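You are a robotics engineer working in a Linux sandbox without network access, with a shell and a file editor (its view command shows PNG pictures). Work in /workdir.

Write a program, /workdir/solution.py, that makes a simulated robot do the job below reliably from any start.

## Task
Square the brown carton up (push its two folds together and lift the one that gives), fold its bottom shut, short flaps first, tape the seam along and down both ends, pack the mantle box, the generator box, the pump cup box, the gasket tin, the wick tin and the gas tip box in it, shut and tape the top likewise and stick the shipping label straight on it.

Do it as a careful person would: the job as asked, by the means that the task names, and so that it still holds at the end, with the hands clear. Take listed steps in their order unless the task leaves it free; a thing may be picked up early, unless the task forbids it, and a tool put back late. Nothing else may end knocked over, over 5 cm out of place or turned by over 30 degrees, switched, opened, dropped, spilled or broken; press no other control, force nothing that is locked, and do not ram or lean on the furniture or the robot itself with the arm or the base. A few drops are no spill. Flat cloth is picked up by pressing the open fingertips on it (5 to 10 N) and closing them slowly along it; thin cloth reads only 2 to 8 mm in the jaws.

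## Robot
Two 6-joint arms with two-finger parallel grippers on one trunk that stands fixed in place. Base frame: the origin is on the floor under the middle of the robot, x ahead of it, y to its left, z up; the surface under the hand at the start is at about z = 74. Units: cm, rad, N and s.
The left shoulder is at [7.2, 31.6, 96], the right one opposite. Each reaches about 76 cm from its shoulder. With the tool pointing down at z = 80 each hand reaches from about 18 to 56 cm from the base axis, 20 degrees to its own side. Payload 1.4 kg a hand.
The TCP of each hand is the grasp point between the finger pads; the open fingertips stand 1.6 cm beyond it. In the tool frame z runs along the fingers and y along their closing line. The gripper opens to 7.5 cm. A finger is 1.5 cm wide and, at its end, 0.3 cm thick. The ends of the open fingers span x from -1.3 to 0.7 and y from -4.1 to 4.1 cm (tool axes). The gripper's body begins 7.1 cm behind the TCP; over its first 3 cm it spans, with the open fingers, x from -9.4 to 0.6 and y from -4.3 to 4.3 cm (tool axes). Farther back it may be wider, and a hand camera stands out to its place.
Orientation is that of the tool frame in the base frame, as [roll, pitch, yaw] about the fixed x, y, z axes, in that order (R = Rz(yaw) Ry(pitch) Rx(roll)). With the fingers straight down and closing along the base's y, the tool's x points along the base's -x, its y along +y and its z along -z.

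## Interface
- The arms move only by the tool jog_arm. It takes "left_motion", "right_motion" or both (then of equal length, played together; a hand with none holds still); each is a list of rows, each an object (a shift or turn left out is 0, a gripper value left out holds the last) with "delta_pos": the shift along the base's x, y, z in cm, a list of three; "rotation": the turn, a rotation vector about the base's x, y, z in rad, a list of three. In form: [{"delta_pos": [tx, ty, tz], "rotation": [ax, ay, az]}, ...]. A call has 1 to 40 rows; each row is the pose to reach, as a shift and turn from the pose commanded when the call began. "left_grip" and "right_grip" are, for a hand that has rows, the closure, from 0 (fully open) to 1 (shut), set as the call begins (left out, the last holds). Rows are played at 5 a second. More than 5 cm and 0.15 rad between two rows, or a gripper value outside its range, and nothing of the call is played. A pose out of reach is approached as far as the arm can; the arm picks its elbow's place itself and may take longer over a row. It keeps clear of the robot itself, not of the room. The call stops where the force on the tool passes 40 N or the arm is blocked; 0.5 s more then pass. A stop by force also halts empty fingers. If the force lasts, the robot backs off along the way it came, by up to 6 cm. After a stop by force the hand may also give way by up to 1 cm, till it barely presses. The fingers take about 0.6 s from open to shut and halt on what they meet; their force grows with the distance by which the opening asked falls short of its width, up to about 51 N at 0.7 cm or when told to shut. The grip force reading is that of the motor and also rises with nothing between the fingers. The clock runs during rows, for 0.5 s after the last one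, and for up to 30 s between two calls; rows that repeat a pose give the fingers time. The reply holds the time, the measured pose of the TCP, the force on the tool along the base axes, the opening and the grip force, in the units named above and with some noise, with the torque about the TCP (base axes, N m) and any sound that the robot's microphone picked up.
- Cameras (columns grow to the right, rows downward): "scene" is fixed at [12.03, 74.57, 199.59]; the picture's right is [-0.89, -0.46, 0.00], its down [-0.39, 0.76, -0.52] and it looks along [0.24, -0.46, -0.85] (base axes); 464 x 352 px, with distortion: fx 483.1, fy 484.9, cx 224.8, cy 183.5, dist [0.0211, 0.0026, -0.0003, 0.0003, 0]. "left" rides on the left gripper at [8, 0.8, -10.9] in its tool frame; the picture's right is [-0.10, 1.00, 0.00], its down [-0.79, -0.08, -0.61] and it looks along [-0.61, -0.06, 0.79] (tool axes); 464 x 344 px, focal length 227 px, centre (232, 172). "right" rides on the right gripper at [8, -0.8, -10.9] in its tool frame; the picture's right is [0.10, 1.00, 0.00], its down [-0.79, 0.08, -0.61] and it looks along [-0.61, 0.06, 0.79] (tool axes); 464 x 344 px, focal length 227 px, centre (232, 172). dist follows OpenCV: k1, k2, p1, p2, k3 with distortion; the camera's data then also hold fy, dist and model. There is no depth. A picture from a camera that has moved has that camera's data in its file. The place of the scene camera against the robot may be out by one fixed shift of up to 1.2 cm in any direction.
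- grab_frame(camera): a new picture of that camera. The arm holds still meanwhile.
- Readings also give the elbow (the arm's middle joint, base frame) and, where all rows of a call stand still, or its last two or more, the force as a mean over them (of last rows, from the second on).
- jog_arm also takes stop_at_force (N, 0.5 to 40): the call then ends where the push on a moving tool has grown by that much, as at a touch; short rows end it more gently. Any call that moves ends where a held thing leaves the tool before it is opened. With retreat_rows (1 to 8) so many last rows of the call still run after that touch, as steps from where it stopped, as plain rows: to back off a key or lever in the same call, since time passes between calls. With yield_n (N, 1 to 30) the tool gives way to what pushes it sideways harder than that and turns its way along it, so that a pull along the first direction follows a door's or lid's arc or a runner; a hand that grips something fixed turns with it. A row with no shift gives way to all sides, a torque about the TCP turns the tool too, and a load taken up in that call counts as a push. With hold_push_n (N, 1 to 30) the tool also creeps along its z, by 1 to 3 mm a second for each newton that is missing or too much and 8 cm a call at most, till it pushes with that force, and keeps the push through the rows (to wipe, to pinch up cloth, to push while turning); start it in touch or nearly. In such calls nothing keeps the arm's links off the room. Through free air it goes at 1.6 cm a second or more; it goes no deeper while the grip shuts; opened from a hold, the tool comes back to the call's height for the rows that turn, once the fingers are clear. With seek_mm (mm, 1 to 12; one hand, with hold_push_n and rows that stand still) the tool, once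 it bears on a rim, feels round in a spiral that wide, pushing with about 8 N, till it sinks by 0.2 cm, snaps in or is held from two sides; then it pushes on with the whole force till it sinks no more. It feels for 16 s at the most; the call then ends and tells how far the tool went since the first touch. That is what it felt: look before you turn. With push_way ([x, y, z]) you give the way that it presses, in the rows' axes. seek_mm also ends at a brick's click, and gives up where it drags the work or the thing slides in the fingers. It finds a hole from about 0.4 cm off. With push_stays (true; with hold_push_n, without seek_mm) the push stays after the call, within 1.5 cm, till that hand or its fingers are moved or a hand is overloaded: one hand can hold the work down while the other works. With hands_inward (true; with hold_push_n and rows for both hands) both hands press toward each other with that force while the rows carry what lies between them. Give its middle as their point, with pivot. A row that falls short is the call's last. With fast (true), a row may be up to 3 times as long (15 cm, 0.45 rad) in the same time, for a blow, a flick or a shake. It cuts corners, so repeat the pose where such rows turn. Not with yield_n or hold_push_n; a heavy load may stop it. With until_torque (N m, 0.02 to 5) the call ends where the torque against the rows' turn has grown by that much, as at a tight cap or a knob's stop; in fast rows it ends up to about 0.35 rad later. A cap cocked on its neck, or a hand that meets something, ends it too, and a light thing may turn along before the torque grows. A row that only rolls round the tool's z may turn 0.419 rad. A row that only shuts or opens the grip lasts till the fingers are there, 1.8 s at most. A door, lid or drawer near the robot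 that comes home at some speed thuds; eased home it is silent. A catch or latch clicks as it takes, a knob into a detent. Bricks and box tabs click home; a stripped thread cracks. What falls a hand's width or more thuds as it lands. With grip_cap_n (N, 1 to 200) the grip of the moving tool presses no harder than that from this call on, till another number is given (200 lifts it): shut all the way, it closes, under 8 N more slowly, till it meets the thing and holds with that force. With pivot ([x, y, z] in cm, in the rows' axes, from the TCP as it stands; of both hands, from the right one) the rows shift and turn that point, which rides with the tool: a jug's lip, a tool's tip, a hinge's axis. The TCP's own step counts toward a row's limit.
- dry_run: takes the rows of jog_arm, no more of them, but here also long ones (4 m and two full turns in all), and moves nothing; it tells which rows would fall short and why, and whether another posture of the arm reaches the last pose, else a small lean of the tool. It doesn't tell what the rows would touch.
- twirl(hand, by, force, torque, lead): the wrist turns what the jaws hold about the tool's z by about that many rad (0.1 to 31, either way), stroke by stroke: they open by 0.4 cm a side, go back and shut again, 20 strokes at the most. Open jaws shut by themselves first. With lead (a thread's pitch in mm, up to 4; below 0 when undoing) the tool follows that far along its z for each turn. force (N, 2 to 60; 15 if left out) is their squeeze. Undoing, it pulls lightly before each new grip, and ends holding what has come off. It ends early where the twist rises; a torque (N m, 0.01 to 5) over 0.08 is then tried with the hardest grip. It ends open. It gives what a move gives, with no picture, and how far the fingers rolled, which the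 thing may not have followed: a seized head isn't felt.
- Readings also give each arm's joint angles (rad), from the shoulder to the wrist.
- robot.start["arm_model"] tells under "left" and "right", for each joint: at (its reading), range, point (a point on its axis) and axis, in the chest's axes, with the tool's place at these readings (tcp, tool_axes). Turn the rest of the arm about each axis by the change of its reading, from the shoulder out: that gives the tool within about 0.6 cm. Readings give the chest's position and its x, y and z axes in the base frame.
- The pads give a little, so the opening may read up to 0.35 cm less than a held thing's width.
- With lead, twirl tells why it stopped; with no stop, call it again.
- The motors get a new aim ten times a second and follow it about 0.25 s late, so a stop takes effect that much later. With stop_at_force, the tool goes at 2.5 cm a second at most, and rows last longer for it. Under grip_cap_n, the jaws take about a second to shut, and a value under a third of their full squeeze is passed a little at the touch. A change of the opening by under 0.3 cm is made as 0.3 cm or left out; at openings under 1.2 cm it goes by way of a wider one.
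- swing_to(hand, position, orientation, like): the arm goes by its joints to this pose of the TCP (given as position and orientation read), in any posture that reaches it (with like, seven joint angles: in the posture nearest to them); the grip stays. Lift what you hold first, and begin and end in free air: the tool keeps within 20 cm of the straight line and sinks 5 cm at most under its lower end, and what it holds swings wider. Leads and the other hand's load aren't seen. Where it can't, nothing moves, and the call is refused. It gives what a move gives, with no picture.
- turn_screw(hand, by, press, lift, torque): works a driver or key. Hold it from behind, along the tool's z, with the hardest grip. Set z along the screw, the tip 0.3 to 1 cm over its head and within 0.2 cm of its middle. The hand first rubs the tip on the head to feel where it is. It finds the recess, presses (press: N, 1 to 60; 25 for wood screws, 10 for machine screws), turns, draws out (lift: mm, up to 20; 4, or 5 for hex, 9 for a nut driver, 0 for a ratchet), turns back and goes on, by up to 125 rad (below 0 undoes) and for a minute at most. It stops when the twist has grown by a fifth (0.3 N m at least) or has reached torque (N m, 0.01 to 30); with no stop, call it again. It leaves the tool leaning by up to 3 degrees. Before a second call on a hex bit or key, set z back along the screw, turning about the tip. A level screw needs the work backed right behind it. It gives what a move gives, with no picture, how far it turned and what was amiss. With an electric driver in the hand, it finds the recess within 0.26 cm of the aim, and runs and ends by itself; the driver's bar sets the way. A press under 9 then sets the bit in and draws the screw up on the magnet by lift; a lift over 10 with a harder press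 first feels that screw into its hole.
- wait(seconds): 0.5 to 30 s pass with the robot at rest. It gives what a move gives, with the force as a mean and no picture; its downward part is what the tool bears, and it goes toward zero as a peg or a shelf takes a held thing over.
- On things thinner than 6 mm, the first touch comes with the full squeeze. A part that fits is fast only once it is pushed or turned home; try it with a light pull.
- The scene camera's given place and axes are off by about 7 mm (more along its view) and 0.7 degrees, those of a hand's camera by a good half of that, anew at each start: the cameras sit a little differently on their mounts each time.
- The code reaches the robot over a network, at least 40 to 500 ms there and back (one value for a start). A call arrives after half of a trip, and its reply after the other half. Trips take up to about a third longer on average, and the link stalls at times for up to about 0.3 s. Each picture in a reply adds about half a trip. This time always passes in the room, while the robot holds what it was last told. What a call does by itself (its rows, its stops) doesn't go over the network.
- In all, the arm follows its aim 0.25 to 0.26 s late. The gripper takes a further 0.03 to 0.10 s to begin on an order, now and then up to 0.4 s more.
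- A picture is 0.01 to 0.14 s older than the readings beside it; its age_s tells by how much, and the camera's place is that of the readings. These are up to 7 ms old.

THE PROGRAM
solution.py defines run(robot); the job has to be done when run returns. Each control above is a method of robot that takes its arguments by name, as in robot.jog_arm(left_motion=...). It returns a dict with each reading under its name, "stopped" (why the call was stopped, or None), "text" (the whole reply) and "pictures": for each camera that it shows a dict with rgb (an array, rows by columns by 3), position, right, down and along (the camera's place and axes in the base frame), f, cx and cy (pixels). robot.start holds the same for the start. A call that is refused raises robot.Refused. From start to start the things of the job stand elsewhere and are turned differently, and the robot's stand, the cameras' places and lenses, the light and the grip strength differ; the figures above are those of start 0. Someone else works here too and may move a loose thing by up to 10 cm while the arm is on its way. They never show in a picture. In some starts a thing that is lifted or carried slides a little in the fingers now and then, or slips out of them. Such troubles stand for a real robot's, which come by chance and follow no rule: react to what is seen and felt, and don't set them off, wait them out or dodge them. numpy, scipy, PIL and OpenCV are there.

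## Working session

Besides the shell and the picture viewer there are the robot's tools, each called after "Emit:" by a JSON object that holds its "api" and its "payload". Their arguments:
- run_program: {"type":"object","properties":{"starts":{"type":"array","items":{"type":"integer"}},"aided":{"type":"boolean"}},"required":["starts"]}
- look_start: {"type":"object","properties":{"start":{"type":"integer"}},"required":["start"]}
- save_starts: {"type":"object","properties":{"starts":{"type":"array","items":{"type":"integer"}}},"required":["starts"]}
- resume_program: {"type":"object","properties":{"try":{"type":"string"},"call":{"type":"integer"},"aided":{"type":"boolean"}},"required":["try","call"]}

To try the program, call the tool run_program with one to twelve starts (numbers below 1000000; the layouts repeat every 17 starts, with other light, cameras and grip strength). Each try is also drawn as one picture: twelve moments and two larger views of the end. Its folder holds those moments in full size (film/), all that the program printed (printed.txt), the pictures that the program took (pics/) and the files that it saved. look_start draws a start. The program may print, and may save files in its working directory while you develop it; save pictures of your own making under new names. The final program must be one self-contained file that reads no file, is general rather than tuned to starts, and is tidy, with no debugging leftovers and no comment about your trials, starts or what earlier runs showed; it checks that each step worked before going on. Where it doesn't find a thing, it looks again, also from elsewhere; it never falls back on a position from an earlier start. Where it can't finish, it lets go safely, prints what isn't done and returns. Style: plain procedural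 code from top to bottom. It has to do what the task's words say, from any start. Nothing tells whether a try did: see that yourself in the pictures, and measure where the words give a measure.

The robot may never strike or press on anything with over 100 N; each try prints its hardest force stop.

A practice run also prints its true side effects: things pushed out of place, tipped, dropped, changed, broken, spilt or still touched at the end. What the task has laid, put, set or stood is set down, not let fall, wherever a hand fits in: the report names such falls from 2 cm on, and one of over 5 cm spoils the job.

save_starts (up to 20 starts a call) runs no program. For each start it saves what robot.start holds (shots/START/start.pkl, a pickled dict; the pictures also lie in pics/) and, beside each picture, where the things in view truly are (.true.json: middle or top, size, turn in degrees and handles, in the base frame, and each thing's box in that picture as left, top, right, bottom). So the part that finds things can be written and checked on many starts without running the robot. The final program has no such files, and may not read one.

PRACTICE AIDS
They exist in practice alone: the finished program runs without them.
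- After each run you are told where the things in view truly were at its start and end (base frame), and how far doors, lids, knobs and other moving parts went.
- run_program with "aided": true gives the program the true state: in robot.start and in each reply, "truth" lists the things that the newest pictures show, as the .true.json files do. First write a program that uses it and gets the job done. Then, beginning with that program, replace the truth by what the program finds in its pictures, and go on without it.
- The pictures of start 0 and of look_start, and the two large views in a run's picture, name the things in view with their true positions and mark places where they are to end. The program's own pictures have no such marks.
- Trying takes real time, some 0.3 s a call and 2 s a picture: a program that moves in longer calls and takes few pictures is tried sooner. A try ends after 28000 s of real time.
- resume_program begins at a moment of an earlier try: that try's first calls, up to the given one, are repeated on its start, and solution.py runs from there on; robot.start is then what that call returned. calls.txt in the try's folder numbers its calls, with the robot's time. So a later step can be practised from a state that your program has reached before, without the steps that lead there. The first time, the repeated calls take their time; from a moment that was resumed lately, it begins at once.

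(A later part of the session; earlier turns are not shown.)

```bash
cd /workdir; cat job.py
```

```text
PS=-12
def flapframe(u,n,b):
    b,ps=np.radians([b,PS]); d=n*np.cos(b)-Z*np.sin(b)
    return tool(d*np.cos(ps)+u*np.sin(ps),u)
def hook():
    c,u,n=flat(); S.W.update(c=c,u=u,n=n)
    P=tool(-Z+.5*n+.75*u,-n)
    def ap(z): return c+9*u+1.5*n+Z*z-1.5*P[:,2]
    R=flapframe(u,n,30)
    def at(nn,z,w=7.5,R=R): return c+14*u+nn*n+Z*z-1.6*R[:,2]+(w/2+.3)*R[:,1]*np.sign(R[2,1])-.5*R[:,0]
    path({'left':[(ap(14)-10*u,P),(ap(3.5),P)],'right':[(at(-12,12)+6*u,R),(at(-14,3),R)]},tag='#',grip={'left':1,'right':0})
    path({'left':[(ap(.5),P),(ap(.5),P,-12*Z)]},step=.4,tag='#')
    zr=touch('right',at(-14,0),R)-at(0,0)[2]
    path({'right':[(at(-14,zr),R),(at(-11,zr),R)]},step=.4,tag='#')
    n0=(pose('right')[0]-at(0,0))@n
    go('right',at(n0+.1,zr+1.4),R,1*n+1*Z,step=.4,tag='#')
    go('right',at(n0+3,zr+.9),R,4*n+1*Z,step=.4,tag='#')
    n1=(pose('right')[0]-at(0,0))@n
    print('zr %.1f n0 %.1f n1 %.1f'%(zr,n0,n1))
    go('right',at(n1,zr+.7),R,step=.4,tag='#')
    path({'left':[(ap(.5),P),(ap(4),P),(ap(10)-12*u,P)]},step=2,tag='#')
    R2=flapframe(u,n,27)
    go('right',at(n1+1.2,zr+7.5,.4,R2),R2,step=1,grip=1,hold=4)
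def square():
    u,n=S.W['u'],S.W['n']; gu,gn=13.5,-12
    far=(pose('right')[0]-gu*u+23.8*n)*[1,1,0]+74*Z
    def at(h,t,push=0,back=0,up=0):
        pit=np.interp(t,[60,100],[15,0]); T=turn(-u,pit); N,M=T@n,T@Z
        a=u*math.cos(math.radians(t))+M*math.sin(math.radians(t))
        fold=far-12.9*N+(np.interp(t,[35,90],[0,13])-11.2)*u+.35*M
        G=fold+15*a+(gu-4)*u+gn*N+np.interp(t,[0,30],[1.8,1])*M; C=fold-2*N
        F=unit(G-C)*push
        if h=='right': return G,flapframe(u,n,np.interp(t,[0,30],[27,20])+pit-15+np.interp(t,[100,130],[0,8])),-F-np.interp(t,[75,100],[0,6])*Z
        R=tool(-Z+.4*n+np.interp(t,[40,100],[.05,.8])*u,-n)
        tip=C-(.4+back)*u; tip=tip+R[:,2]*(tip[2]-74.8)/-R[2,2]
        return tip-1.5*R[:,2]+up*Z,R,F
    path({'left':[at('left',2,0,4,9),at('left',2,0,3)]},tag='#',step=1.5)
    go('left',*at('left',2,0,-.5),step=.6,tag='#')
    both([lambda h:at(h,2,12)],step=.6,tag='#')
    for t,f in ((20,14),(40,13),(60,8),(80,4),(100,2)):
        both([lambda h:at(h,t,f)],step=.8,tag='#')
        if t in (40,60): see()
    both([lambda h:at(h,118,0,5,2),lambda h:at(h,134,0,10,3)],step=.7,tag='#'); see()
    p,R,_=S.aim['left']
    path({'right':[at('right',110),at('right',90)[:2]],'left':[(p+10*Z-4*u,R),(vec(35,25,102),R)]},step=1.2,tag='#')
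def stand():
    u,n=S.W['u'],S.W['n']; C=S.W['C']=vec(47,-5,74)
    p,R=S.aim['right'][:2]
    Rg=np.array([u,n,Z])@flapframe(u,n,0)
    def at(pitch,yaw): return turn(Z,-yaw)@turn(Y,pitch)@np.array([-Y,X,Z]).T@Rg
    end=C+vec(1.5,-8.6,24.7)
    path({'right':[(p+5*Z,at(30,0)),(vec(38,(p[1]+end[1])/2,103),at(60,0)),(end+vec(-6,0,4),at(80,45)),(end+vec(-3,0,2),at(96,90))]},step=1.5,ang=.07,tag='#')
    go('right',end,turn(Y,-6)@at(96,90),step=.5,hold=2);see()
def true_up():
    B=pose('right')[0]*[1,1,0]+vec(-1.5,.7,96.5)
    L=tool(vec(.15,-.4,-1),Y)
    def at(t,gap=0): return B-11*X+11*(turn(Z,t)@X)+(.6+gap)*X-1.5*L[:,2],L
    path({'left':[(at(74,3)[0]+vec(0,2,4.5),L),at(74,3)]},tag='#',step=1.5)
    go('left',*at(108),step=.6,tag='#',hold=2);see()
    go('left',*at(85,2),step=.8,tag='#')
    p,R=S.aim['right'][:2]
    go('right',p,R,grip=.7,hold=2,tag='#')
    path({'right':[(p+vec(-1.5,-1.5,5),tool(vec(.5,.3,-1),R[:,0]))],'left':[(at(85,2)[0]+vec(-2,6,6),tool(vec(.3,-.4,-1),Y))]},tag='#');see()
TOP=(vec(46,-4,79.2),turn(Z,0)@X,turn(Z,0)@Y)
def rim(z,guess=(vec(47,-5,86.7),X,Y)):
    dz=S.W.get('dz',0)
    if dz: guess=TAPE2 if guess is GUESS else TOP
    C,f,w=(frame(guess) if not dz else guess if FAKE else upright(guess[0])); C=C.copy(); C[2]=z+dz
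    return C,f,w
def arc(H,o,a,rho,off=0):
    r=math.radians(a)
    return H+rho*(Z*math.cos(r)-o*math.sin(r))+off*(o*math.cos(r)+Z*math.sin(r))
def tilted(d,deg): return d*math.sin(math.radians(deg))-Z*math.cos(math.radians(deg))
def show(a,h):
    if not FAKE: print(a,fm(effort(h),0),fm(pose(h)[0]-S.aim[h][0]),end='');see()
def brace(h,H,o,gap=0,up=0):
    """fingertips against the wall under the crease H, whose outward normal is o"""
    w=np.cross(Z,o); side=w*np.sign(w[1])*SIDE[h] if abs(o[0])>.7 else -X
    if o[0]>.7:
        p=H+(.9+gap)*o+1*side+(up-1.8)*Z; return p,lean(h,p,tool(.25*o-.75*side-Z,side))
    R=tool(-1.1*o-.2*side-Z,side) if o[0]<-.7 else tool(-(1.2 if "dz" in S.W else 1.5)*o-Z,-Z)
    p=H+(.5+gap)*o+(up-1)*Z-1.5*R[:,2]
    return p,lean(h,p,R)
def push(h,H,o,a,gap=0,k=1,wide=1):
    R=tool(tilted(-o,np.interp(a,[40,90,125],[50,35,15])),o)
    if wide>1: R=tool(R[:,2]+.35*X,o)
    F=-k*wide*(np.interp(a,[0,15,30,60,90],[0,6.5,6,2.5,0])*o+np.interp(a,[0,15,50,90,110,125],[0,3,3.5,4,4.5,5])*Z)
    return arc(H,o,a,np.interp(a,[20,70],[6 if wide==1 else 4.7,5.2]),.6+gap)-1.5*R[:,2],R,F
def park(C,hs=SIDE):
    P={h:C*[1,1,0]+vec(-3,19*SIDE[h],103+S.W.get('dz',0)*.6) for h in hs}
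    path({h:[(P[h],lean(h,P[h],tool(vec(.4,-.5*SIDE[h],-1),SIDE[h]*Y)))] for h in hs},tag='#',step=3,ang=.12)
def far_flap():
    C,f,w=rim(91.8); H=C+11*f
    def at(a,gap=0,k=1):
        z=unit(np.interp(a,[0,40,90],[.35,.35,.4])*w-Z+np.interp(a,[0,40,90],[.95,.9,.25])*f); R=tool(z,-w)
        up=R[:,1]*np.sign(R[2,1]); V=k*np.interp(a,[0,10,30,60,90,110],[7,8,6,5,6,9])
        return (arc(H,f,a,7.5)+z+.4*up if a<=40 else arc(H,f,a,5,.5)-1.5*z)+gap*Z,R,-V*Z
    path({'left':[brace('left',C-11*f,-f,3,10),brace('left',C-11*f,-f,2.5)]},tag='#')
    path({'right':[at(0,3,0)],'left':[brace('left',C-11*f,-f,0)]},grip={'right':1,'left':1},tag='#')
    path({'right':[at(0,0,0),at(0)]},step=.6,tag='#')
    for a in (30,60,90,125):
        if not path({'right':[at(b) for b in (a-20,a-10,a)]},step=.6,tag='#',hold=2): break
        show(a,'right')
    path({'right':[at(100,0,.4),at(90,0,0),at(80,4,0),at(60,10,0)],'left':[brace('left',C-11*f,-f,g,u) for g,u in ((1,0),(2,0),(4,5),(4,11))]},step=1.5,tag='#')
    park(C)
def fold(h,b,C,o,half,top,wide):
    """hand h folds the flap on the side o while hand b braces the opposite wall"""
    H,B=C+half*o,C-half*o; dz=S.W.get('dz',0)
    over=lambda p,R,*F:(p*[1,1,0]+(103+dz)*Z,lean(h,p*[1,1,0]+(103+dz)*Z,R))
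    path({h:[over(*push(h,H,o,0,4,0,wide)),push(h,H,o,0,3,0,wide)],b:[brace(b,B,-o,2.5,11),brace(b,B,-o,2.5)]},grip={h:.3 if wide==1 else 1,b:1 if wide==1 else .2},tag='#',step=2)
    path({b:[brace(b,B,-o)],h:[push(h,H,o,0,0,0,wide)]},step=.6,tag='#')
    last=0
    for a in top:
        L=[push(h,H,o,c,wide=wide) for c in np.linspace(last,a,4)[1:]]; last=a
        if not path({h:L,b:[brace(b,B,-o)+(-.8*o*(l[2]@o),) for l in L]},step=.6,tag='#',hold=2): break
        show(a,h)
    path({h:[push(h,H,o,75,0,0,wide),push(h,H,o,50,2,0,wide),over(*push(h,H,o,20,3,0,wide))],b:[brace(b,B,-o,1),brace(b,B,-o,2.5,2),brace(b,B,-o,2.5,11)]},step=1.5,tag='#')
    park(C)
def near_flap():
    C,f,w=rim(91.8)
    fold('right','left',C,-f,11,(15,30,60,90),1)
def crimp(sg):
    C,f,w=rim(91.8); o=sg*f; H=C+11*o-3.6*w
    def at(d,x):
        p=H-x*o-d*Z; R=lean('right',p+1.6*Z,tool(-Z-.06*w,-w),.08); return p-1.6*R[:,2],R
    path({'right':[at(-10,1.1),at(-5,1.1)]},grip={'right':.3},tag='#')
    for d,x,wd in ((-1.2,1.1,5.25),(-1.2,.9,6.4),(2.2,.9,6.4),(2.2,.9,4.4),(4.7,1,4.4),(4.7,.7,2.0),(2,1.2,4.6)):
        go('right',*at(d,x),-2.5*Z*(wd!=4.6),step=.6,tag='#',grip=1-wd/7.5,hold=3)
        if wd<4.5: show(wd,'right')
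    path({'right':[at(-3,1.2),at(-10,1.2)]},step=1,tag='#');see()
def crimps(): crimp(-1);crimp(1);park(vec(45,-5,0))
def front_flap():
    C,f,w=rim(92.1)
    fold('left','right',C,w,7.5,(15,30,60,102),1.5)
def back_flap():
    C,f,w=rim(92.1)
    fold('right','left',C,-w,7.5,(15,30,60,102),1.5);see()
GUESS=(vec(42,-7.8,86.7),turn(Z,2)@X,turn(Z,2)@Y)
SIG=35
def slide():
    if not FAKE: see(); assert all(S.truth.get('brown carton %s bottom flap'%k,{'now':50})['now']>35 for k in ('front','back'))
    C,f,w=frame((vec(47.5,-7,86.7),turn(Z,12)@X,turn(Z,12)@Y)); C[2]=91; C2=vec(41,-7.8,91); w2=turn(Z,2)@Y
    def at(C,w,gap=0,up=0,F=0): return lambda h:brace(h,C+7.6*SIDE[h]*w,SIDE[h]*w,gap,up)+(-F*SIDE[h]*w,)
    both([at(C,w,4,9),at(C,w,2.5)],tag='#',grip={'left':0,'right':0},step=2)
    both([at(C,w),at(C,w,F=3),at(C2,w2,F=3)],step=.6,ang=.04,tag='#',hold=2)
    C3,f3,w3=frame(GUESS); C2+=(GUESS[0]-C3)*[1,1,0]
    both([at(C2,w2,F=3)],step=.6,ang=.04,tag='#',hold=2)
    both([at(C2,w2),at(C2,w2,2),at(C2,w2,5,9)],step=1,tag='#');park(C2);see()
def gunat(roller,d,lam,F=0*X):
    L=[ongun(*gunpose(roller,turn(Z,a)@d,lam),SIG,18.7) for a in range(-10,11)]
    return L[np.argmax([min(ik('right',*l)[1],.18)-.001*abs(i-10) for i,l in enumerate(L)])]+(F,)
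def roller():
    p,R=pose('right'); return p+R@S.W['load_right'][2]
def take_gun():
    for k in range(3):
        if FAKE: r,f,t=vec(67.6,-29.2,78.1),X,Y
        else:
            go('right',vec(44,-28,96),tool(vec(.35,0,-1),-X),tag='#',grip=0); see('right'); r,f,t=gun()
        S.W['gun']=(r,f,t); p,R=ongun(r,f,t,SIG,18.7)
        path({'right':[(p-12*R[:,2]+6*Z,R),(p-5*R[:,2],R)]},tag='#',grip={'right':.2},grip_cap_n=200)
        go('right',p,R,step=.6,hold=2,tag='#'); grip('right',1,hold=5)
        S.W['load_right']=(5,R.T@(r-14*f+4*t-p),R.T@(r-p))
        for z in (3,11):
            ok=go('right',p+z*Z,R,step=.8,hold=2);see()
            if not ok: break
        if ok: return
        S.W['load_right']=(0,0*X,0*X); S.W['carry_right']=0
    raise RuntimeError('no gun')
def hold(C,f,w,up=0,V=0,y=0):
    d=unit(f-.25*w); R=tool(tilted(d,38+1.5*up),-d); return C-2*f+y*w+(up-.06*V)*Z-1.6*R[:,2],R,-V*Z
def anchor(C,f,w,up=0,V=0,y=5.8):
    d=unit(.45*f-w); R=tool(tilted(d,42),-f-.45*w); return C+2*f+y*w+(up-.08*V)*Z-1.6*R[:,2],R,-V*Z
def press_flaps():
    C,f,w=rim(92.4,GUESS)
    path({'left':[hold(C,f,w,10),hold(C,f,w,5.5)]},grip={'left':0},tag='#')
    path({'left':[hold(C,f,w,3,1),hold(C,f,w,1.2,6)]},step=.5,tag='#');see()
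    go('left',*hold(C,f,w,1.2,7),grip=.6,hold=4,tag='#');see()
    go('left',*hold(C,f,w,0,13),hold=1);see()
def gun_up():
    C,f,w=rim(92.4,GUESS); S.W['box']=C,f,w; d=-f
    p,R=S.aim['right'][:2]
    L=jointwise('right',(p+vec(-4,0,8),turn(Y,-12)@R),gunat(C+16*f-19*w+6*Z,turn(Z,-12)@d,55),gunat(C+15*f-10*w+2*Z,turn(Z,-7)@d,28),gunat(C+14.5*f-2*Z,d,18),n=6)
    if FAKE: print('CLOSE',*[fm(p+R@S.W['load_right'][2],0) for p,R in L])
    path({'right':L},step=2,hold=2);see()
def troller():
    o=S.truth['red tape gun']; c=np.array(o['centre']); v=np.array(o['handles'][0])-c
    s=turn(Z,o['yaw'])@-Y; s=turn(np.cross(Z,s),o['tilt']-90)@s; v=unit(v-s*(v@s)); f=turn(s,-13.8)@-v; t=np.cross(s,f)
    return c+14.15*f-5.05*t,f,t
def st(tag,*L,pic=None):
    C,f,w=S.W['box']; d=-f; M=np.array([f,w,Z])
    path({'right':[gunat(C+x*f+z*Z,d,l,H*f-V*Z) for x,z,l,H,V in L]},step=.5,ang=.05,tag='#',hold=2)
    if FAKE: return
    snap('scene'); T=S.truth
    if pic: save(pic,'right'); T=dict(T,**S.truth); S.truth=T
    r,n,t=troller(); print(tag,'read',fm(M@(roller()-C)),'true',fm(M@(r-C)),'lam %.0f'%np.degrees(np.arcsin(n@f)),fm(effort('right'),0),end='');carton()
def tape1():
    st('near',(13.5,-5,9,0,0))
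    st('wall',(12.55,-5,9,0,0),(12.55,-5,9,-4,0))
    st('up',(12.55,-3,11,-4,0))
    st('up',(12.55,-1,15,-4,0))
    st('up',(12.55,0,15,-2,0),(12,1.8,15,-1.5,0))
    st('dn',(9,1.8,15,0,0),(9,1.2,15,0,3),(9,1,15,0,9))
def tape2():
    C,f,w=S.W['box']
    path({'left':[hold(C,f,w,-.4),hold(C-2*f,f,w,2,0,1),hold(C-2*f,f,w,3,0,10),anchor(C,f,w,2.5,0,9),anchor(C,f,w,1.5)]},step=1.5,tag='#');see()
    path({'left':[anchor(C,f,w),anchor(C,f,w,0,11)]},step=.5,tag='#',grip={'left':1});see()
    st('top',(3,1,25,-1,9),(-3,1,35,-1,9))
    st('top',(-10,1.2,48,0,7))
    st('top',(-10.2,1.2,50,0,0),(-12.3,.5,52,0,0),(-12.8,-1.9,52,0,0))
    st('wall',(-12,-2.2,52,0,0),(-12,-2.2,52,4,0))
    st('wall',(-12,-2.2,52,7,0))
    st('wall',(-12,-3.5,52,7,0))
    st('wall',(-12,-5,52,7,0))
    for l in (44,36,28): st('cut',(-12,-5,l,6,0))
    st('off',(-12,-5,28,0,0),(-16,-5.4,22,0,0))
def put_gun():
    C,f,w=S.W['box']; d=-f; r,gf,gt=S.W['gun']; p,R=ongun(r,gf,gt,SIG,18.7)
    path({'left':[anchor(C,f,w),anchor(C,f,w,4,0,10),anchor(C,f,w,8,0,22)]},step=2,tag='#')
    L=jointwise('right',gunat(C-15*f+2*Z,d,30)[:2],gunat(C-8*f+5*Z,d,40)[:2],gunat(C+10*f-8*w+7*Z,d,60)[:2],(p+vec(-4,0,19),turn(Y,-12)@R),(p+8*Z,R),n=6)
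    if FAKE: print('CLOSE',*[fm(p+R@S.W['load_right'][2],0) for p,R in L])
    path({'right':L},step=2.5,hold=2,tag='#');trim('right');see()
    go('right',p+.3*Z,R,step=.6,tag='#'); S.W['load_right']=(0,0*X,0*X)
    go('right',p,R,hold=8,tag='#'); grip('right',.3)
    path({'right':[(p-6*R[:,2],R),(p-12*R[:,2]+8*Z,R)]},tag='#');see()
LOOK=max((look('left',vec(53,-8,88),vec(x,y,z),vec(*u)) for x in (58,61) for y in (6,10,14) for z in (92,96,100) for u in ((1,0,0),(0,0,1),(1,0,1),(0,1,0),(-1,0,0),(1,0,-1))),key=lambda l:ik('left',*l)[1]-(l[0][2]<95))
def inspect():
    C,f,w=S.W['box']
    go('right',*look('right',C-11*f-3*Z,C+vec(-24,-12,6),-Z),tag='#',grip=0); save('e1','right')
    go('right',vec(36,-26,100),tool(vec(.4,.3,-1),-Y),tag='#')
    p,R=vec(50,8,100),tool(vec(.5,-.6,-.8),vec(1,.8,0))
    for k in (1,2):
        go('left',*LOOK,tag='#',grip=0)
    save('e2','left')
def shift(C,w,C2,w2):
    def at(C,w,gap=0,up=0,F=0): return lambda h:brace(h,C+7.6*SIDE[h]*w,SIDE[h]*w,gap,up)+(-F*SIDE[h]*w,)
    both([at(C,w,4,9),at(C,w,2.5)],tag='#',grip={'left':0,'right':0},step=2)
    both([at(C,w),at(C,w,F=3),at(C2,w2,F=3)],step=.6,ang=.04,tag='#',hold=2)
    both([at(C2,w2),at(C2,w2,3)],step=1,tag='#')
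def clamp(h,G,roll,gap=0,F=0):
    o=SIDE[h]*Y; z=unit(-o+.24*X-.165*Z)
    return G+(8.0+gap)*o-1.5*z,tool(z,turn(Y,roll)@X),-F*o
def flip1():
    C,f,w=frame(GUESS); C[2]=90; y=0
    shift(C,w,vec(C[0],y,90),Y)
    C,f,w=frame((vec(42.3,0,86.6),X,Y)); G=vec(C[0]-6.5,C[1],87.4)
    both([lambda h:clamp(h,G+2*Z,25,4),lambda h:clamp(h,G,20,2.5)],grip={'left':1,'right':1},tag='#',step=2,ang=.1)
    both([lambda h:clamp(h,G,20),lambda h:clamp(h,G,20,0,5)],step=.6,tag='#',hold=2)
    for x,z,r in ((37,92,40),(39,97,75),(42,97,105),(47,95,110),(51,91.2,112)):
        both([lambda h:clamp(h,vec(x,y,z),r,0,5)],step=.7,ang=.05,tag='#',hold=1);bx()
    G=vec(51,y,91.2)
    both([lambda h:clamp(h,G,112),lambda h:clamp(h,G,112,3),lambda h:clamp(h,G+6*Z,112,8)],step=1,tag='#');park(vec(40,y,0))
PACK=vec(42,4,74)
def flip2():
    C,M=bx((vec(49,1,85.35),turn(Y,90))); f,w=unit(M[:,2]*[1,1,0]),unit(M[:,1]*[1,1,0])
    P=C*[1,1,0]-10.4*f+7.67*w+85.6*Z; R=turn(w,-82)@tool(-Z,-f)
    path({'right':[(vec(30,-28,102),tool(vec(.3,0,-1),-X))],'left':[(P-5.5*f+9*Z+w,turn(w,18)@R)]},tag='#',grip={'left':.45})
    path({'left':[(P-4.8*f+.7*Z,R),(P,R)]},step=1,tag='#',hold=2); grip('left',1,hold=5)
    E=PACK+vec(0,7.67,15.8)
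    def at(p,th): return p,turn(Y,-th)@tool(-Z,-X)
    path({'left':[(P+3*Z,R),at(vec(39,9.5,92),55),at(vec(40.5,10.5,94),25),at(E+2.5*Z,-3)]},step=1,ang=.05,tag='#',hold=1);bx()
    go('left',*at(E-.5*Z,-7),step=.5,hold=1);bx(); grip('left',.6)
    go('left',*at(E+7*Z,15),tag='#');bx()
ITEMS={'mantle box':(7,5,3),'generator box':(9,2.6,2.4),'gasket tin':(5,5,2.4),'pump cup box':(5,4,2.8),'wick tin':(4.2,4.2,3.2),'gas tip box':(4.2,3.6,2.6)}
def upright(guess):
    C,M=bx((guess,np.eye(3))); f=unit(M[:,0]*[1,1,0])*np.sign(M[0,0]); return C*[1,1,0],f,np.cross(Z,f)
def grasp(name,c,yaw,least=0,off=0):
    best=[]
    for a0 in range(0,360,15 if 'tin' in name else 90 if ITEMS[name][0]<4.5 else 180):
        e=turn(Z,yaw+a0)@X; p=vec(c[0],c[1],77.8)+off*e
        for dy in (0,-9,9,-18,18):
            for side in (0,-8,8):
                a=turn(Z,dy)@e; w=np.cross(Z,a)
                for pit in range(least,46,3):
                    R=turn(w,-pit)@turn(a,side)@tool(-Z,-a); q=p+(1-math.cos(math.radians(pit)))*-1.6*Z
                    if min(ik('left',q+k*Z,R)[1] for k in (0,3))>.07:
                        best.append((pit+2*abs(side)+.9*abs(dy)+3*(a0%180>0 and 'box' in name)+2*abs(ik('left',q,R)[0][5]),pit,side,dy,q,R)); break
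    return min(best,key=lambda b:b[0])[1:]
def down(p,f,least=0,want=.07):
    for a in range(least,45):
        R=turn(np.cross(Z,f),-a)@tool(-Z,-f)
        if ik('left',p,R)[1]>want: break
    return p,R
def pack():
    C,f,w=upright(vec(42.8,3.2,0))
    if FAKE: import lay; S.truth=lay.load(1)
    T=dict(S.truth); need=lambda n:grasp(n,T[n]['centre'],T[n]['yaw'])[0]
    a,b,c=sorted(('gasket tin','pump cup box','gas tip box'),key=need)
    if ITEMS[a][1]<ITEMS[b][1]: a,b=b,a
    plan=[('wick tin',-3,5.9,78.4,24,0),(c,3,5.9,78.4,24,0),('generator box',-2.6,.2,78.3,0,2.6),('mantle box',3,.2,78.3,0,1.8),(b,-2.6,0,80.7,0,.6),(a,3,0,81.3,0,.8)]
    for name,y,x,z,pitch,off in plan:
        C,f,w=upright(vec(42.8,3.2,0))
        o=T[name]; *info,p,R=grasp(name,o['centre'],o['yaw'],pitch,off); inw=-outward('left',p); print(name,info)
        def above(k):
            q=p+k*Z+inw*max(0,k-3)*.6; return q,lean('left',q,R,.07)
        side=down(C+16*w+99*Z,f)
        path({'left':jointwise('left',side,above(12),above(4.5),n=3)},grip={'left':0},step=3,ang=.12,tag='#')
        go('left',p,R,step=.8,hold=2,tag='#'); grip('left',1,hold=8,grip_cap_n=12)
        at=lambda x,y,zz,pit=0:down(C+x*f+y*w+zz*Z,f,pit)
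        path({'left':[above(3),above(12)]+jointwise('left',above(12),side,at(-.5,0,97),n=3)[3:]+[at(-.5,0,90),at(-.5,0,83.5)]},step=2,ang=.1,tag='#')
        L=[at(1.3,y,83.5),at(1.3,y,max(80.5,z+1))]+([at(3,y,80,10)] if pitch else [])+[at(x,y,z+1,pitch)]
        path({'left':L},step=.7,ang=.05,tag='#'); go('left',*at(x,y,z,pitch),step=.4,hold=2)
        grip('left',1-min(7.5,S.r['left_gripper_width']+1.4)/7.5,hold=3)
        path({'left':[at(x,y,z+1.8,pitch),at(1.3,y,83.5),at(0,0,85),at(-.5,0,90),at(-.5,0,97)]},step=1.2,ang=.07,tag='#')
        if not FAKE:
            snap('left'); print([(n[:4],fm((np.array(S.truth[n]['centre'])-C)@np.array([f,w,Z]).T),S.truth[n]['tilt']) for n in ITEMS if n in S.truth and S.truth[n]['centre'][1]<15])
def peek():
    r=vec(54.4,-39.9,82.7)
    for k,frm in enumerate((r+vec(-17,0,10),r+vec(-12,12,3),r+vec(-10,0,20),r+vec(-20,4,0))):
        c=[look('right',r-3*X,frm,u) for u in (Z,-Z,X,-X,Y,-Y,X+Z,X-Z,-X-Z,Z-X)]
        c=[l for l in c if l[0][2]>87 and ik('right',*l)[1]>.03]
        if c: path({'right':jointwise('right',c[0])},grip={'right':0},tag='#',hold=2); FAKE or save('h%d'%k,'right')
    go('right',vec(30,-28,102),tool(vec(.3,0,-1),-X),tag='#')
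def carry():
    C,f,w=upright(vec(44.5,4,0)); S.W['dz']=-7.4
    at=lambda C,f,z:(C*[1,1,0]+7.67*np.cross(Z,f)+z*Z,turn(np.cross(Z,f),-18)@tool(-Z,-f))
    path({'left':[at(C-2*f,f,96)]},grip={'left':.4},tag='#',grip_cap_n=200); go('left',*at(C,f,90.3),step=1,tag='#',hold=2); grip('left',1,hold=5)
    go('left',*at(TOP[0],TOP[1],90.7),step=1,ang=.05,hold=2); upright(C); go('left',*at(TOP[0],TOP[1],90.3),tag='#'); grip('left',.6)
    p,R=at(TOP[0]-3*X,TOP[1],96); go('left',p,lean('left',p,R),tag='#'); park(TOP[0]); upright(C)
TAPE2=(vec(43,-6,79.2),turn(Z,8)@X,turn(Z,8)@Y)
def slide2():
    C,f,w=rim(91.8); d=max(0,(C-TAPE2[0])@f)
    path({'left':[brace('left',C+11*f,f,2.5,11),brace('left',C+11*f,f,2.5)]},grip={'left':1},tag='#')
    path({'left':[brace('left',C+11*f,f,-d-.5)]},step=.6,tag='#',hold=2)
    path({'left':[brace('left',C+11*f,f,2-d),brace('left',C+11*f,f,2-d,11)]},tag='#'); park(C)
    C,f,w=rim(91); shift(C,w,vec(C[0],TAPE2[0][1],C[2]),TAPE2[2]); park(C); rim(91)
def lab():
    if FAKE: return vec(54.4,-39.9,82.7),X
    snap('right'); T=S.truth; snap('scene'); o=dict(T,**S.truth)['shipping label']; print('   L',S.n,o['centre'],o['yaw'],o['tilt'],o['size'],o['foot_top_z'])
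    return np.array(o['centre']),turn(Z,o['yaw']+90)@X
def onlabel(E,f,pit=20,d=.4,up=0): 
    R=tool(tilted(f,90-pit),np.cross(f,Z)); return E+d*f+up*Z,R
def take_label():
    c,f=lab(); E=c-5.7*f
    path({'right':jointwise('right',onlabel(E,f,40,-7,10),onlabel(E,f,25,-4,.7),n=4)},grip={'right':.55},tag='#',hold=2); trim('right'); FAKE or save('h0','right')
    go('right',*onlabel(E,f,25,.8,0),step=.6,hold=2); grip('right',1,hold=5); lab()
    for k,(L,a) in enumerate(((2.4,25),(3.5,35),(5,45),(7,50),(9,50),(12,50))):
        r=math.radians(a); go('right',*onlabel(E,f,a+8,.8+L-L*math.cos(r),L*math.sin(r)),step=.4,hold=2); print(fm(effort('right'),0)); lab(); FAKE or save('h%d'%k,'right')
    go('right',*onlabel(E,f,30,-3,14),step=1,hold=2); lab()
def dab(C,f,w,x,y,up=0,V=0):
    d=unit(.3*f-w); R=tool(tilted(d,35),-Z); return C+x*f+y*w+up*Z-1.6*R[:,2],R,-V*Z
def stick():
    C,f,w=rim(91.9,GUESS); E=C-5.7*f+3.2*w
    def at(L,a,up=0): r=math.radians(a); return onlabel(E,f,max(22,a-10),.8+L-L*math.cos(r),L*math.sin(r)+up)
    path({'right':[at(11,35,7),at(11,35,2)],'left':[dab(C,f,w,5,16,10)[:2]]*2},tag='#',hold=2);lab()
    for L,a in ((11,35),(8,30),(5,25),(3,20)):
        go('right',*at(L,a),step=.5,tag='#',hold=2);lab()
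    path({'left':[dab(C,f,w,4,4.5,4),dab(C,f,w,4,3.2,1.5)]},tag='#',grip={'left':1})
    path({'left':[dab(C,f,w,4,3.2),dab(C,f,w,4,3.2,0,6)]},step=.5,hold=2);lab(); FAKE or save('h0','right')
    grip('right',.8);lab(); FAKE or save('h1','right')
    for k,d in enumerate((-1,-3,-7)):
        go('right',*onlabel(E,f,22,d,1.6),step=.5,hold=2);print(fm(effort('right'),0));lab(); FAKE or save('h%d'%(k+2),'right')
    go('right',*onlabel(E-14*w,f,40,-7,12),tag='#')
    for x in (2,0,-2,-4.5):
        path({'left':[dab(C,f,w,x+2,3.2,1),dab(C,f,w,x,3.2,1),dab(C,f,w,x,3.2),dab(C,f,w,x,3.2,0,5)]},step=.6,hold=1,tag='#');lab()
    path({'left':[dab(C,f,w,x,3.2),dab(C,f,w,x,8,10)]},step=1.5,tag='#');lab(); FAKE or save('h5','right')
def again(f):
    def g(): f()
    g.__name__=f.__name__+'2'; return g
STAGES=[hook,square,stand,true_up,far_flap,near_flap,crimps,front_flap,back_flap,slide,take_gun,press_flaps,gun_up,tape1,tape2,put_gun,flip1,flip2,carry]+[again(f) for f in (far_flap,near_flap,crimps,front_flap,back_flap)]+[slide2]+[again(f) for f in (take_gun,press_flaps,gun_up,tape1,tape2,put_gun)]+[take_label,stick]
```

```bash
cd /workdir; cat c1.py c2.py c3.py; cat j_cal.py; cat mk.py; cat lay.py; cat mont.py; cat warp.py; cat fake.py
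```

```text
exec(open('lib0.py').read())
import sys,time
from scipy.optimize import least_squares
def feats(cam):
    g=cv2.cvtColor(cam['rgb'],cv2.COLOR_RGB2GRAY)
    k,d=cv2.SIFT_create(0,3,.015).detectAndCompute(g,None)
    u=np.array([p.pt for p in k])-.25; d=np.sqrt(d/d.sum(1,keepdims=True))
    b=cv2.erode(cv2.medianBlur(g,5),np.ones((5,5))); iu=u.round().astype(int)
    hand=(iu[:,1]>135)&(cv2.medianBlur(g,11)[iu[:,1],iu[:,0]]<80)|(iu[:,1]>270)
    return u[~hand],d[~hand].astype(np.float32)
def rays(cam,u): 
    r=np.c_[(u-[cam['cx']-.5,cam['cy']-.5])/cam['f'],np.ones(len(u))]; return r/np.linalg.norm(r,axis=1,keepdims=True)
def load(run):
    D=[d for d in pickle.load(open(run+'/views.pkl','rb')) if d['h']!='scene']
    for d in D:
        c=d['cam']=dict((k,np.array(v) if isinstance(v,list) else v) for k,v in d['cam'].items()); d['q']=np.delete(d['r'][d['h']+'_joint angles'],2); d['u'],d['d']=feats(c); d['ray']=rays(c,d['u']); d['M']=np.array([c['right'],c['down'],c['along']]).T
    M=[]
    for i,a in enumerate(D):
        for j,b in enumerate(D[:i]):
            s=a['d']@b['d'].T; k=s.argmax(1); best=s.max(1); s2=np.partition(s,-2,1)[:,-2]
            ok=((1-best)<.6*(1-s2))&(s.argmax(0)[k]==np.arange(len(k)))
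            ra,rb=a['ray'][ok]@a['M'].T,b['ray'][k[ok]]@b['M'].T; t=b['cam']['position']-a['cam']['position']
            n=np.cross(ra,rb); e=np.abs(n@t)/np.sqrt((np.cross(t,ra)**2).sum(1)+(np.cross(t,rb)**2).sum(1))
            front=(np.cross(t,rb)*n).sum(1)>0
            for x in np.nonzero(ok)[0][(e<.12)&front]: M.append((i,x,j,k[x]))
    return D,np.array(M)
if __name__=='__main__':
  for s in (1,8,29):
    t=time.time(); D,M=load('runs/111_start%d'%s); print(s,np.mean([len(d['u']) for d in D]),len(M),time.time()-t, np.bincount(np.r_[M[:,0],M[:,2]]))
    pickle.dump((D,M),open('v/m%d.pkl'%s,'wb'))
exec(open('lib0.py').read())
import sys,time
from scipy.optimize import least_squares
def torque(h,q):
    p,R,P,A=fk(h,q); c=np.array([(P[1]+P[2])/2,(P[2]+P[3])/2,(P[3]+P[4])/2,P[4],p+R@vec(-3.5,0,-10)]); m=vec(1.47,.98,.47,.4,.75)
    return np.array([A[j]@(np.cross(c[max(j-1,0):]-P[j],-Z)*m[max(j-1,0):,None]).sum(0) for j in range(6)])*.098
def prep(D):
    for d in D:
        p,R,P,A=fk(d['h'],d['q']); d['P'],d['A'],d['p'],d['R']=P,A,p,R; d['tau']=torque(d['h'],d['q'])
def campose(d,dq,m):
    p,R=fk(d['h'],d['q']+dq)[:2]; Q=R@d['R'].T
    return p+Q@(d['cam']['position']-d['p'])+R@m[:3], Q@d['M']@Rot.from_rotvec(m[3:]).as_matrix()
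def epi(D,M,poses,ra,rb):
    C=np.array([p[0] for p in poses]); R=np.array([p[1] for p in poses])
    a=np.einsum('nij,nj->ni',R[M[:,0]],ra); b=np.einsum('nij,nj->ni',R[M[:,2]],rb); t=C[M[:,2]]-C[M[:,0]]
    return 227*(np.cross(a,b)*t).sum(1)/np.sqrt((np.cross(t,a)**2).sum(1)+(np.cross(t,b)**2).sum(1))
def gn(f,x,sig,scales):
    for c in scales:
        r=f(x); J=np.array([(f(x+1e-4*sig*e)-r)/1e-4 for e in np.eye(len(x))]).T; w=.1/(1+(r/c)**2)**2/max(c/1.5,.5)**2
        x=x-sig*np.linalg.solve(J.T@(J*w[:,None])+np.eye(len(x)),J.T@(w*r)+x/sig)
    return x,f(x)
if __name__=='__main__':
  for s in (1,8,29):
    D,M=pickle.load(open('v/m%d.pkl'%s,'rb')); prep(D); ra=np.array([D[i]['ray'][k] for i,k in M[:,:2]]); rb=np.array([D[i]['ray'][k] for i,k in M[:,2:]])
    for mode in (0,1,2):
        def poses(x):
            x=x.reshape(2,-1); return [campose(d,y[:6]+y[12:18]*d['tau']+y[18:24]*np.tanh(d['tau']/.03),y[6:12]) for d in D for y in [x[int(d['h']=='right')]]]
        sig=np.tile(np.r_[[.03]*6,[.3]*3,[.006]*3,np.array([.01,.01,.01,.03,.03,.03])*(mode>0)+1e-7,[.01*(mode>1)+1e-7]*6],2)
        x,r=gn(lambda x:epi(D,M,poses(x),ra,rb),np.zeros(48),sig,(20,10,6,4,3,2,1.5,1,1))
        print(s,mode,'median %.2f'%np.median(abs(r)),'in1 %.2f'%(abs(r)<1).mean())
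        for y in x.reshape(2,-1): print('   off',np.degrees(y[:6]),'mount',y[6:9],np.degrees(y[9:12]),*(['flex',np.degrees(y[12:18])] if mode else []),*(['play',np.degrees(y[18:])] if mode>1 else []))
from c2 import *
from c0 import corners
FLEX=np.radians([.06,.06,.06,.6,.9,.6])
def solve(D,M,its=(20,10,6,4,3,2,1.5,1,1)):
    ra=np.array([D[i]['ray'][k] for i,k in M[:,:2]]); rb=np.array([D[i]['ray'][k] for i,k in M[:,2:]])
    sig=np.tile(np.r_[np.radians([1.2,.6,.8,2,1.5,1.5]),[.25]*3,[.005]*3],2)
    return gn(lambda x:epi(D,M,poses(D,x),ra,rb),np.zeros(24),sig,its)
def poses(D,x):
    x=x.reshape(2,-1); return [campose(d,y[:6]+FLEX*d['tau'],y[6:12]) for d in D for y in [x[int(d['h']=='right')]]]
def check(D,x):
    out={}
    for d,(p,Mx) in zip(D,poses(D,x)):
        c=dict(d['cam'],position=p,right=Mx[:,0],down=Mx[:,1],along=Mx[:,2])
        for o in d['truth']:
            if o['name'] in ('mantle box','generator box','pump cup box','gas tip box','shipping label') and 'box' in o:
                P=corners(o); b=np.array(o['box'],float)
                if ((P-p)@c['along']).min()<2: continue
                u=project(c,P); e=np.r_[u.min(0),u.max(0)]-b
                if abs(e[2:]-e[:2]).max()<2.5 and b.min()>1 and b[2]<462 and b[3]<342: out.setdefault(d['h'],[]).append((e[:2]+e[2:])/2)
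    for h,e in out.items(): print('   ',h,len(e),'mean',np.mean(e,0),'rms',np.sqrt(np.mean(np.square(e),0)))
if __name__=='__main__':
  for s in (1,8,29):
    D,M=pickle.load(open('v/m%d.pkl'%s,'rb')); prep(D); x,r=solve(D,M); print(s,np.degrees(x[:6]),np.degrees(x[12:18]),np.median(abs(r))); check(D,x)
    rng=np.random.default_rng(0)
    for n in (6,9,12):
        E=[]
        for k in range(4):
            sub=np.r_[rng.choice(22,n,False),22+rng.choice(22,n,False)]; y,r=solve(D,M[np.isin(M[:,0],sub)&np.isin(M[:,2],sub)])
            E.append(max(np.linalg.norm(fk(d['h'],d['q']+x[k:k+6])[0]-fk(d['h'],d['q']+y[k:k+6])[0]) for d in D for k in [12*(d['h']=='right')]))
        print('  n',n,np.array(E))
def aimcam(h,at,frm,roll):
    d=unit(np.asarray(at,float)-frm); o=outward(h,frm); B=tool(d,turn(d,roll)@(-o-.3*Z)); A=tool(vec(-.3,0,1),X); R=B@A.T
    return frm-R@vec(8,.8*SIDE[h],-10.9),R
def views():
    rng=np.random.default_rng(1); D=[]
    go('right',vec(28,-32,100),tool(vec(.2,0,-1),-X),tag='#')
    for h in ('left','right'):
        s=SIDE[h]; P=[]
        while len(P)<22:
            at=vec(rng.uniform(42,55),s*rng.uniform(-8,32),74); frm=vec(rng.uniform(18,55),s*rng.uniform(-5,42),rng.uniform(94,114))
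            p,R=aimcam(h,at,frm,rng.uniform(-100,100)); q,m,J=ik(h,p,R)
            if m>.15 and p[2]>88 and p[0]<52 and s*p[1]>-3 and body(p,R)>3 and s*J[3][1]<43 and R[2,2]<-.4: P.append((q,p,R))
        q0=ik(h,*S.aim[h][:2])[0]
        while P:
            q0,p,R=P.pop(int(np.argmin([np.linalg.norm((a[0]-q0)*[2,2,1,1,1,1]) for a in P])))
            path({h:jointwise(h,(p,R),n=4)},step=4,ang=.13,tag='#',hold=3)
            if not FAKE:
                r=S.robot.grab_frame(camera=h); S.n+=1
                D.append(dict(h=h,cam=r['pictures'][h],truth=r.get('truth'),r={k:v for k,v in S.r.items() if k.startswith((h,'chest'))},cmd=S.cmd[h]))
        path({h:jointwise(h,(vec(28,36*s,100),tool(vec(.2,0,-1),-X)),n=4)},step=4,ang=.13,tag='#')
    if not FAKE:
        r=S.robot.grab_frame(camera='scene'); D.append(dict(h='scene',cam=r['pictures']['scene'],truth=r.get('truth')))
        pickle.dump(D,open('views.pkl','wb'))
STAGES=[views]
"""python3 mk.py [run folder, last stage done [, stage to stop after]] -> solution.py"""
import sys,pickle,base64,os,py_compile
src=''.join(open(f).read() for f in ('lib0.py','lib1.py','lib2.py',os.environ.get('JOB','job.py')))
blob=None; a=sys.argv[1:]
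if a and a[0].startswith('runs'):
    st=pickle.load(open(a[0]+'/states.pkl','rb'))[a[1]]; a=a[2:]
    blob=base64.b64encode(pickle.dumps(st)).decode(); print('resume call',st['n'])
src+='\nBLOB=%r\nSTOP=%r\n'%(blob,a[0] if a else None)+'''
def run(robot):
    import base64
    init(robot); names=[f.__name__ for f in STAGES]; k=0; states={}
    if BLOB:
        st=pickle.loads(base64.b64decode(BLOB)); k=names.index(st.pop('stage'))+1; r=st.pop('r')
        for a,v in st.items(): setattr(S,a,v)
        if FAKE: S.r=dict(S.r,**r)
    for f in STAGES[k:]:
        print('--',f.__name__,S.n); f()
        states[f.__name__]=pickle.loads(pickle.dumps(dict({a:getattr(S,a) for a in ('cmd','aim','off','bias','n','W')},stage=f.__name__,r={k:v for k,v in S.r.items() if k not in ('pictures','arm_model','truth')})))
        if not FAKE: pickle.dump(states,open('states.pkl','wb'))
        if f.__name__==STOP: break
'''
open('solution.py','w').write(src); py_compile.compile('solution.py',doraise=True)
os.system('python3 fake.py 2>&1 | grep -E "^--|MARGIN|Error|line|CLOSE"')
import json,glob,numpy as np,cv2,math
def load(s):
    d={}
    for f in glob.glob(f'shots/{s}/pics/*.true.json'):
        t=json.load(open(f))
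        for o in (t if isinstance(t,list) else t.get('things',t)): d[o['name']]=o
    return d
if __name__=='__main__':
  tiles=[]
  for s in range(17):
    d=load(s); im=np.full((215,390,3),255,np.uint8); k=2.7
    P=lambda p:(int(195-p[1]*k),int(215-(p[0]-5)*k))
    def rect(c,sz,yaw,col):
        a=math.radians(yaw);u=np.array([math.cos(a),math.sin(a)]);n=np.array([-u[1],u[0]])
        cv2.polylines(im,[np.array([P(np.array(c[:2])+i*u*sz[0]/2+j*n*sz[1]/2) for i,j in [(-1,-1),(1,-1),(1,1),(-1,1)]])],True,col,1)
    for x in range(10,90,10): cv2.line(im,P((x,-72)),P((x,72)),(230,230,230))
    for y in range(-70,80,10): cv2.line(im,P((5,y)),P((85,y)),(230,230,230) if y else (180,180,180))
    for n,o in d.items():
        if 'size' in o and 'centre' in o and 'carton' not in n: rect(o['centre'],o['size'],o['yaw'],(0,0,200) if 'gun' in n else (120,60,0))
    o=d.get('brown carton inside')
    if o:
        a=math.radians(o['yaw']);u=np.array([math.cos(a),math.sin(a)]);n=np.array([-u[1],u[0]]);c=np.array(o['top'][:2])+4.45*n
        rect(c+7.5*u,(37,25),o['yaw'],(0,140,200))
    if 'shipping label' in d:
        l=np.array(d['shipping label']['centre'][:2]); rect(l+[.6,8.4],(30,35),-90,(0,150,0))
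        if 'red tape gun' not in d: rect(l+[-.5,15.5],(30.7,12.5),0,(150,150,255))
    for y in (30,-30): cv2.circle(im,P((6,y)),int(44*k),(200,200,200))
    cv2.putText(im,str(s),(3,15),0,.6,(0,0,0),2); tiles.append(im)
    print(s,sorted(set(n for n in d if 'carton' not in n))) if s==0 else 0
  tiles.append(tiles[0]*0)
  cv2.imwrite('v/lay.png',np.vstack([np.hstack(tiles[i:i+3]) for i in range(0,18,3)]))
import sys,cv2,numpy as np
out=sys.argv[1];cols=int(sys.argv[2]);sc=float(sys.argv[3])
ims=[]
for f in sys.argv[4:]:
    im=cv2.imread(f)
    im=cv2.resize(im,None,fx=sc,fy=sc,interpolation=cv2.INTER_CUBIC if sc>1 else cv2.INTER_AREA)
    cv2.putText(im,f.split('/')[-1][:-4],(3,14),0,0.5,(0,255,255),1)
    ims.append(im)
H=max(i.shape[0] for i in ims);W=max(i.shape[1] for i in ims)
ims=[cv2.copyMakeBorder(i,0,H-i.shape[0],0,W-i.shape[1],0) for i in ims]
while len(ims)%cols: ims.append(ims[0]*0)
cv2.imwrite(out,np.vstack([np.hstack(ims[i:i+cols]) for i in range(0,len(ims),cols)]))
import sys,json,cv2,numpy as np
exec(open('lib0.py').read())
def cam(f):
    j=json.load(open(f[:-4]+'.json'))
    c={k:(np.array(v) if isinstance(v,list) else v) for k,v in j.items()}
    c['rgb']=cv2.imread(f); return c
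def top(c,z,x0,x1,y0,y1,k=16):
    xs,ys=np.meshgrid(np.arange(x0,x1,1/k),np.arange(y1,y0,-1/k))
    uv=project(c,np.stack([xs,ys,np.full_like(xs,z)],-1)).astype('float32')
    im=cv2.remap(c['rgb'],uv[...,0],uv[...,1],cv2.INTER_CUBIC)
    for x in range(x0,x1,2): cv2.line(im,((x-x0)*k,0),((x-x0)*k,6),(0,255,0)); cv2.putText(im,str(x),((x-x0)*k,18),0,.35,(0,255,0))
    for y in range(y1,y0,-2): cv2.line(im,(0,(y1-y)*k),(6,(y1-y)*k),(0,255,0)); cv2.putText(im,str(y),(8,(y1-y)*k+4),0,.35,(0,255,0))
    return im
"""kinematic stand-in: python3 fake.py [run folder [log index]] ; reports IK margins"""
import sys,pickle,numpy as np
g={}; exec(open('solution.py').read(),g); g['FAKE']=True; import os; g['FAKEY']=float(os.environ.get('FY',2.6))
from scipy.spatial.transform import Rotation as Rot
st=pickle.load(open('shots/1/start.pkl','rb'))
if len(sys.argv)>1:
    st=dict(st,**pickle.load(open(sys.argv[1]+'/log.pkl','rb'))[int(sys.argv[2]) if len(sys.argv)>2 else -1][0])
st['text']='';st['stopped']=None
class Robot:
    start=st
    def put(self):
        S=g['S']; r=dict(S.r)
        for h in g['SIDE']:
            r[h+'_position']=list(S.aim[h][0]); r[h+'_orientation']=list(Rot.from_matrix(S.aim[h][1]).as_euler('xyz'))
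        return r
    def jog_arm(self,**a): return self.put()
    def wait(self,**a): return self.put()
    def swing_to(self,hand,position,orientation,like):
        return dict(g['S'].r,**{hand+'_position':position,hand+'_orientation':orientation})
    def grab_frame(self,camera): return {'pictures':st['pictures'],'truth':[]}
g['report']=lambda tag,hs:None
g['run'](Robot())
```

```bash
cd /workdir; python3 mont.py v/m.png 4 0.9 $(for i in 0 1 2 3 4 5 6 7 8 9 10 11 12 13 14 15; do ls shots/$i/pics/*scene.png; done); ls shots/1/pics; cat shots/1/pics/*scene.true.json | head -c 5000
```

```text
000_left.json
000_left.png
000_left.true.json
000_right.json
000_right.png
000_right.true.json
000_scene.json
000_scene.png
000_scene.true.json
{"time_s": 0.0, "things": [{"name": "brown carton", "centre": [51.4, 10.1, 74.2], "size": [22.0, 10.1, 0.4], "yaw": -88.0, "tilt": 0, "foot_top_z": [74.0, 74.3], "box": [189, 178, 243, 219]}, {"name": "mantle box", "centre": [43.4, 39.2, 76.7], "size": [7.0, 5.0, 3.0], "yaw": 67.0, "tilt": 0, "foot_top_z": [75.2, 78.2], "box": [179, 255, 211, 289]}, {"name": "brown carton inside", "top": [46.9, 9.9, 81.8], "size": [20.8, 13.8], "yaw": -88.0}, {"name": "generator box", "centre": [63.7, 32.1, 76.4], "size": [9.0, 2.6, 2.4], "yaw": 68.0, "tilt": 0, "foot_top_z": [75.2, 77.6], "box": [130, 206, 162, 233]}, {"name": "pump cup box", "centre": [47.1, 49.1, 76.6], "size": [5.0, 4.0, 2.8], "yaw": 72.0, "tilt": 0, "foot_top_z": [75.2, 78.0], "box": [152, 284, 177, 311]}, {"name": "gasket tin", "centre": [53.0, 35.1, 76.4], "size": [5.0, 5.0, 2.4], "yaw": 67.0, "tilt": 0, "foot_top_z": [75.2, 77.6], "box": [163, 234, 182, 254]}, {"name": "wick tin", "centre": [56.9, 45.4, 76.8], "size": [4.2, 4.2, 3.2], "yaw": 72.0, "tilt": 0, "foot_top_z": [75.2, 78.4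], "box": [132, 259, 149, 277]}, {"name": "gas tip box", "centre": [67.6, 42.4, 76.5], "size": [4.2, 3.6, 2.6], "yaw": 72.0, "tilt": 0, "foot_top_z": [75.2, 77.8], "box": [103, 232, 125, 253]}, {"name": "shipping label", "centre": [54.4, -39.9, 82.7], "size": [7.6, 11.4, 0.0], "yaw": -89.0, "tilt": 0, "foot_top_z": [82.6, 82.8], "box": [264, 45, 303, 70]}, {"name": "brown carton back bottom flap", "centre": [43.0, -5.2, 75.1], "handles": [[40.1, -8.9, 75.1]], "moves": "turns", "axis": [0.03, -1.0, 0.0], "pivot": [46.8, -5.1, 75.1], "now": 0.0, "shut_open": [90.0, 0.0], "box": [242, 128, 292, 188]}, {"name": "brown carton front bottom flap", "centre": [42.5, 9.8, 74.2], "handles": [[39.4, 13.3, 74.2]], "moves": "turns", "axis": [-0.03, 1.0, 0.0], "pivot": [46.3, 9.9, 74.2], "now": 0.0, "shut_open": [90.0, 0.0], "box": [221, 173, 273, 229]}, {"name": "brown carton left bottom flap", "centre": [42.8, 13.3, 74.8], "handles": [[39.9, 10.8, 74.9]], "moves": "turns", "axis": [0.03, -1.0, 0.03], "pivot": [46.6, 13.4, 74.8], "now": 0.0, "shut_open": [90.0, 0.0], "box": [219, 178, 263, 227]}, {"name": "brown carton back wall", "centre": [51.9, -4.9, 75.1], "moves": "turns", "axis": [-1.0, -0.03, 0.0], "pivot": [52.2, -15.9, 74.9], "now": 178.0, "shut_open": [90.0, 0.0], "box": [212, 117, 271, 178]}, {"name": "brown carton left wall", "centre": [51.3, 13.6, 74.8], "moves": "turns", "axis": [-1.0, -0.03, 0.0], "pivot": [51.5, 6.1, 74.9], "now": 2.0, "shut_open": [90.0, 0.0], "box": [190, 166, 241, 218]}, {"name": "brown carton back top flap", "centre": [60.7, -4.7, 75.1], "handles": [[63.7, -4.6, 75.1]], "moves": "turns", "axis": [-0.03, 1.0, 0.0], "pivot": [56.9, -4.8, 75.1], "now": 0.0, "shut_open": [90.0, 0.0], "box": [192, 109, 242, 165]}, {"name": "red tape gun", "centre": [53.5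, -24.4, 78.1], "size": [30.7, 12.5, 5.8], "yaw": 1.0, "tilt": 0, "foot_top_z": [75.2, 81.0], "handles": [[44.2, -26.3, 78.1]], "box": [231, 65, 295, 113]}]}
```

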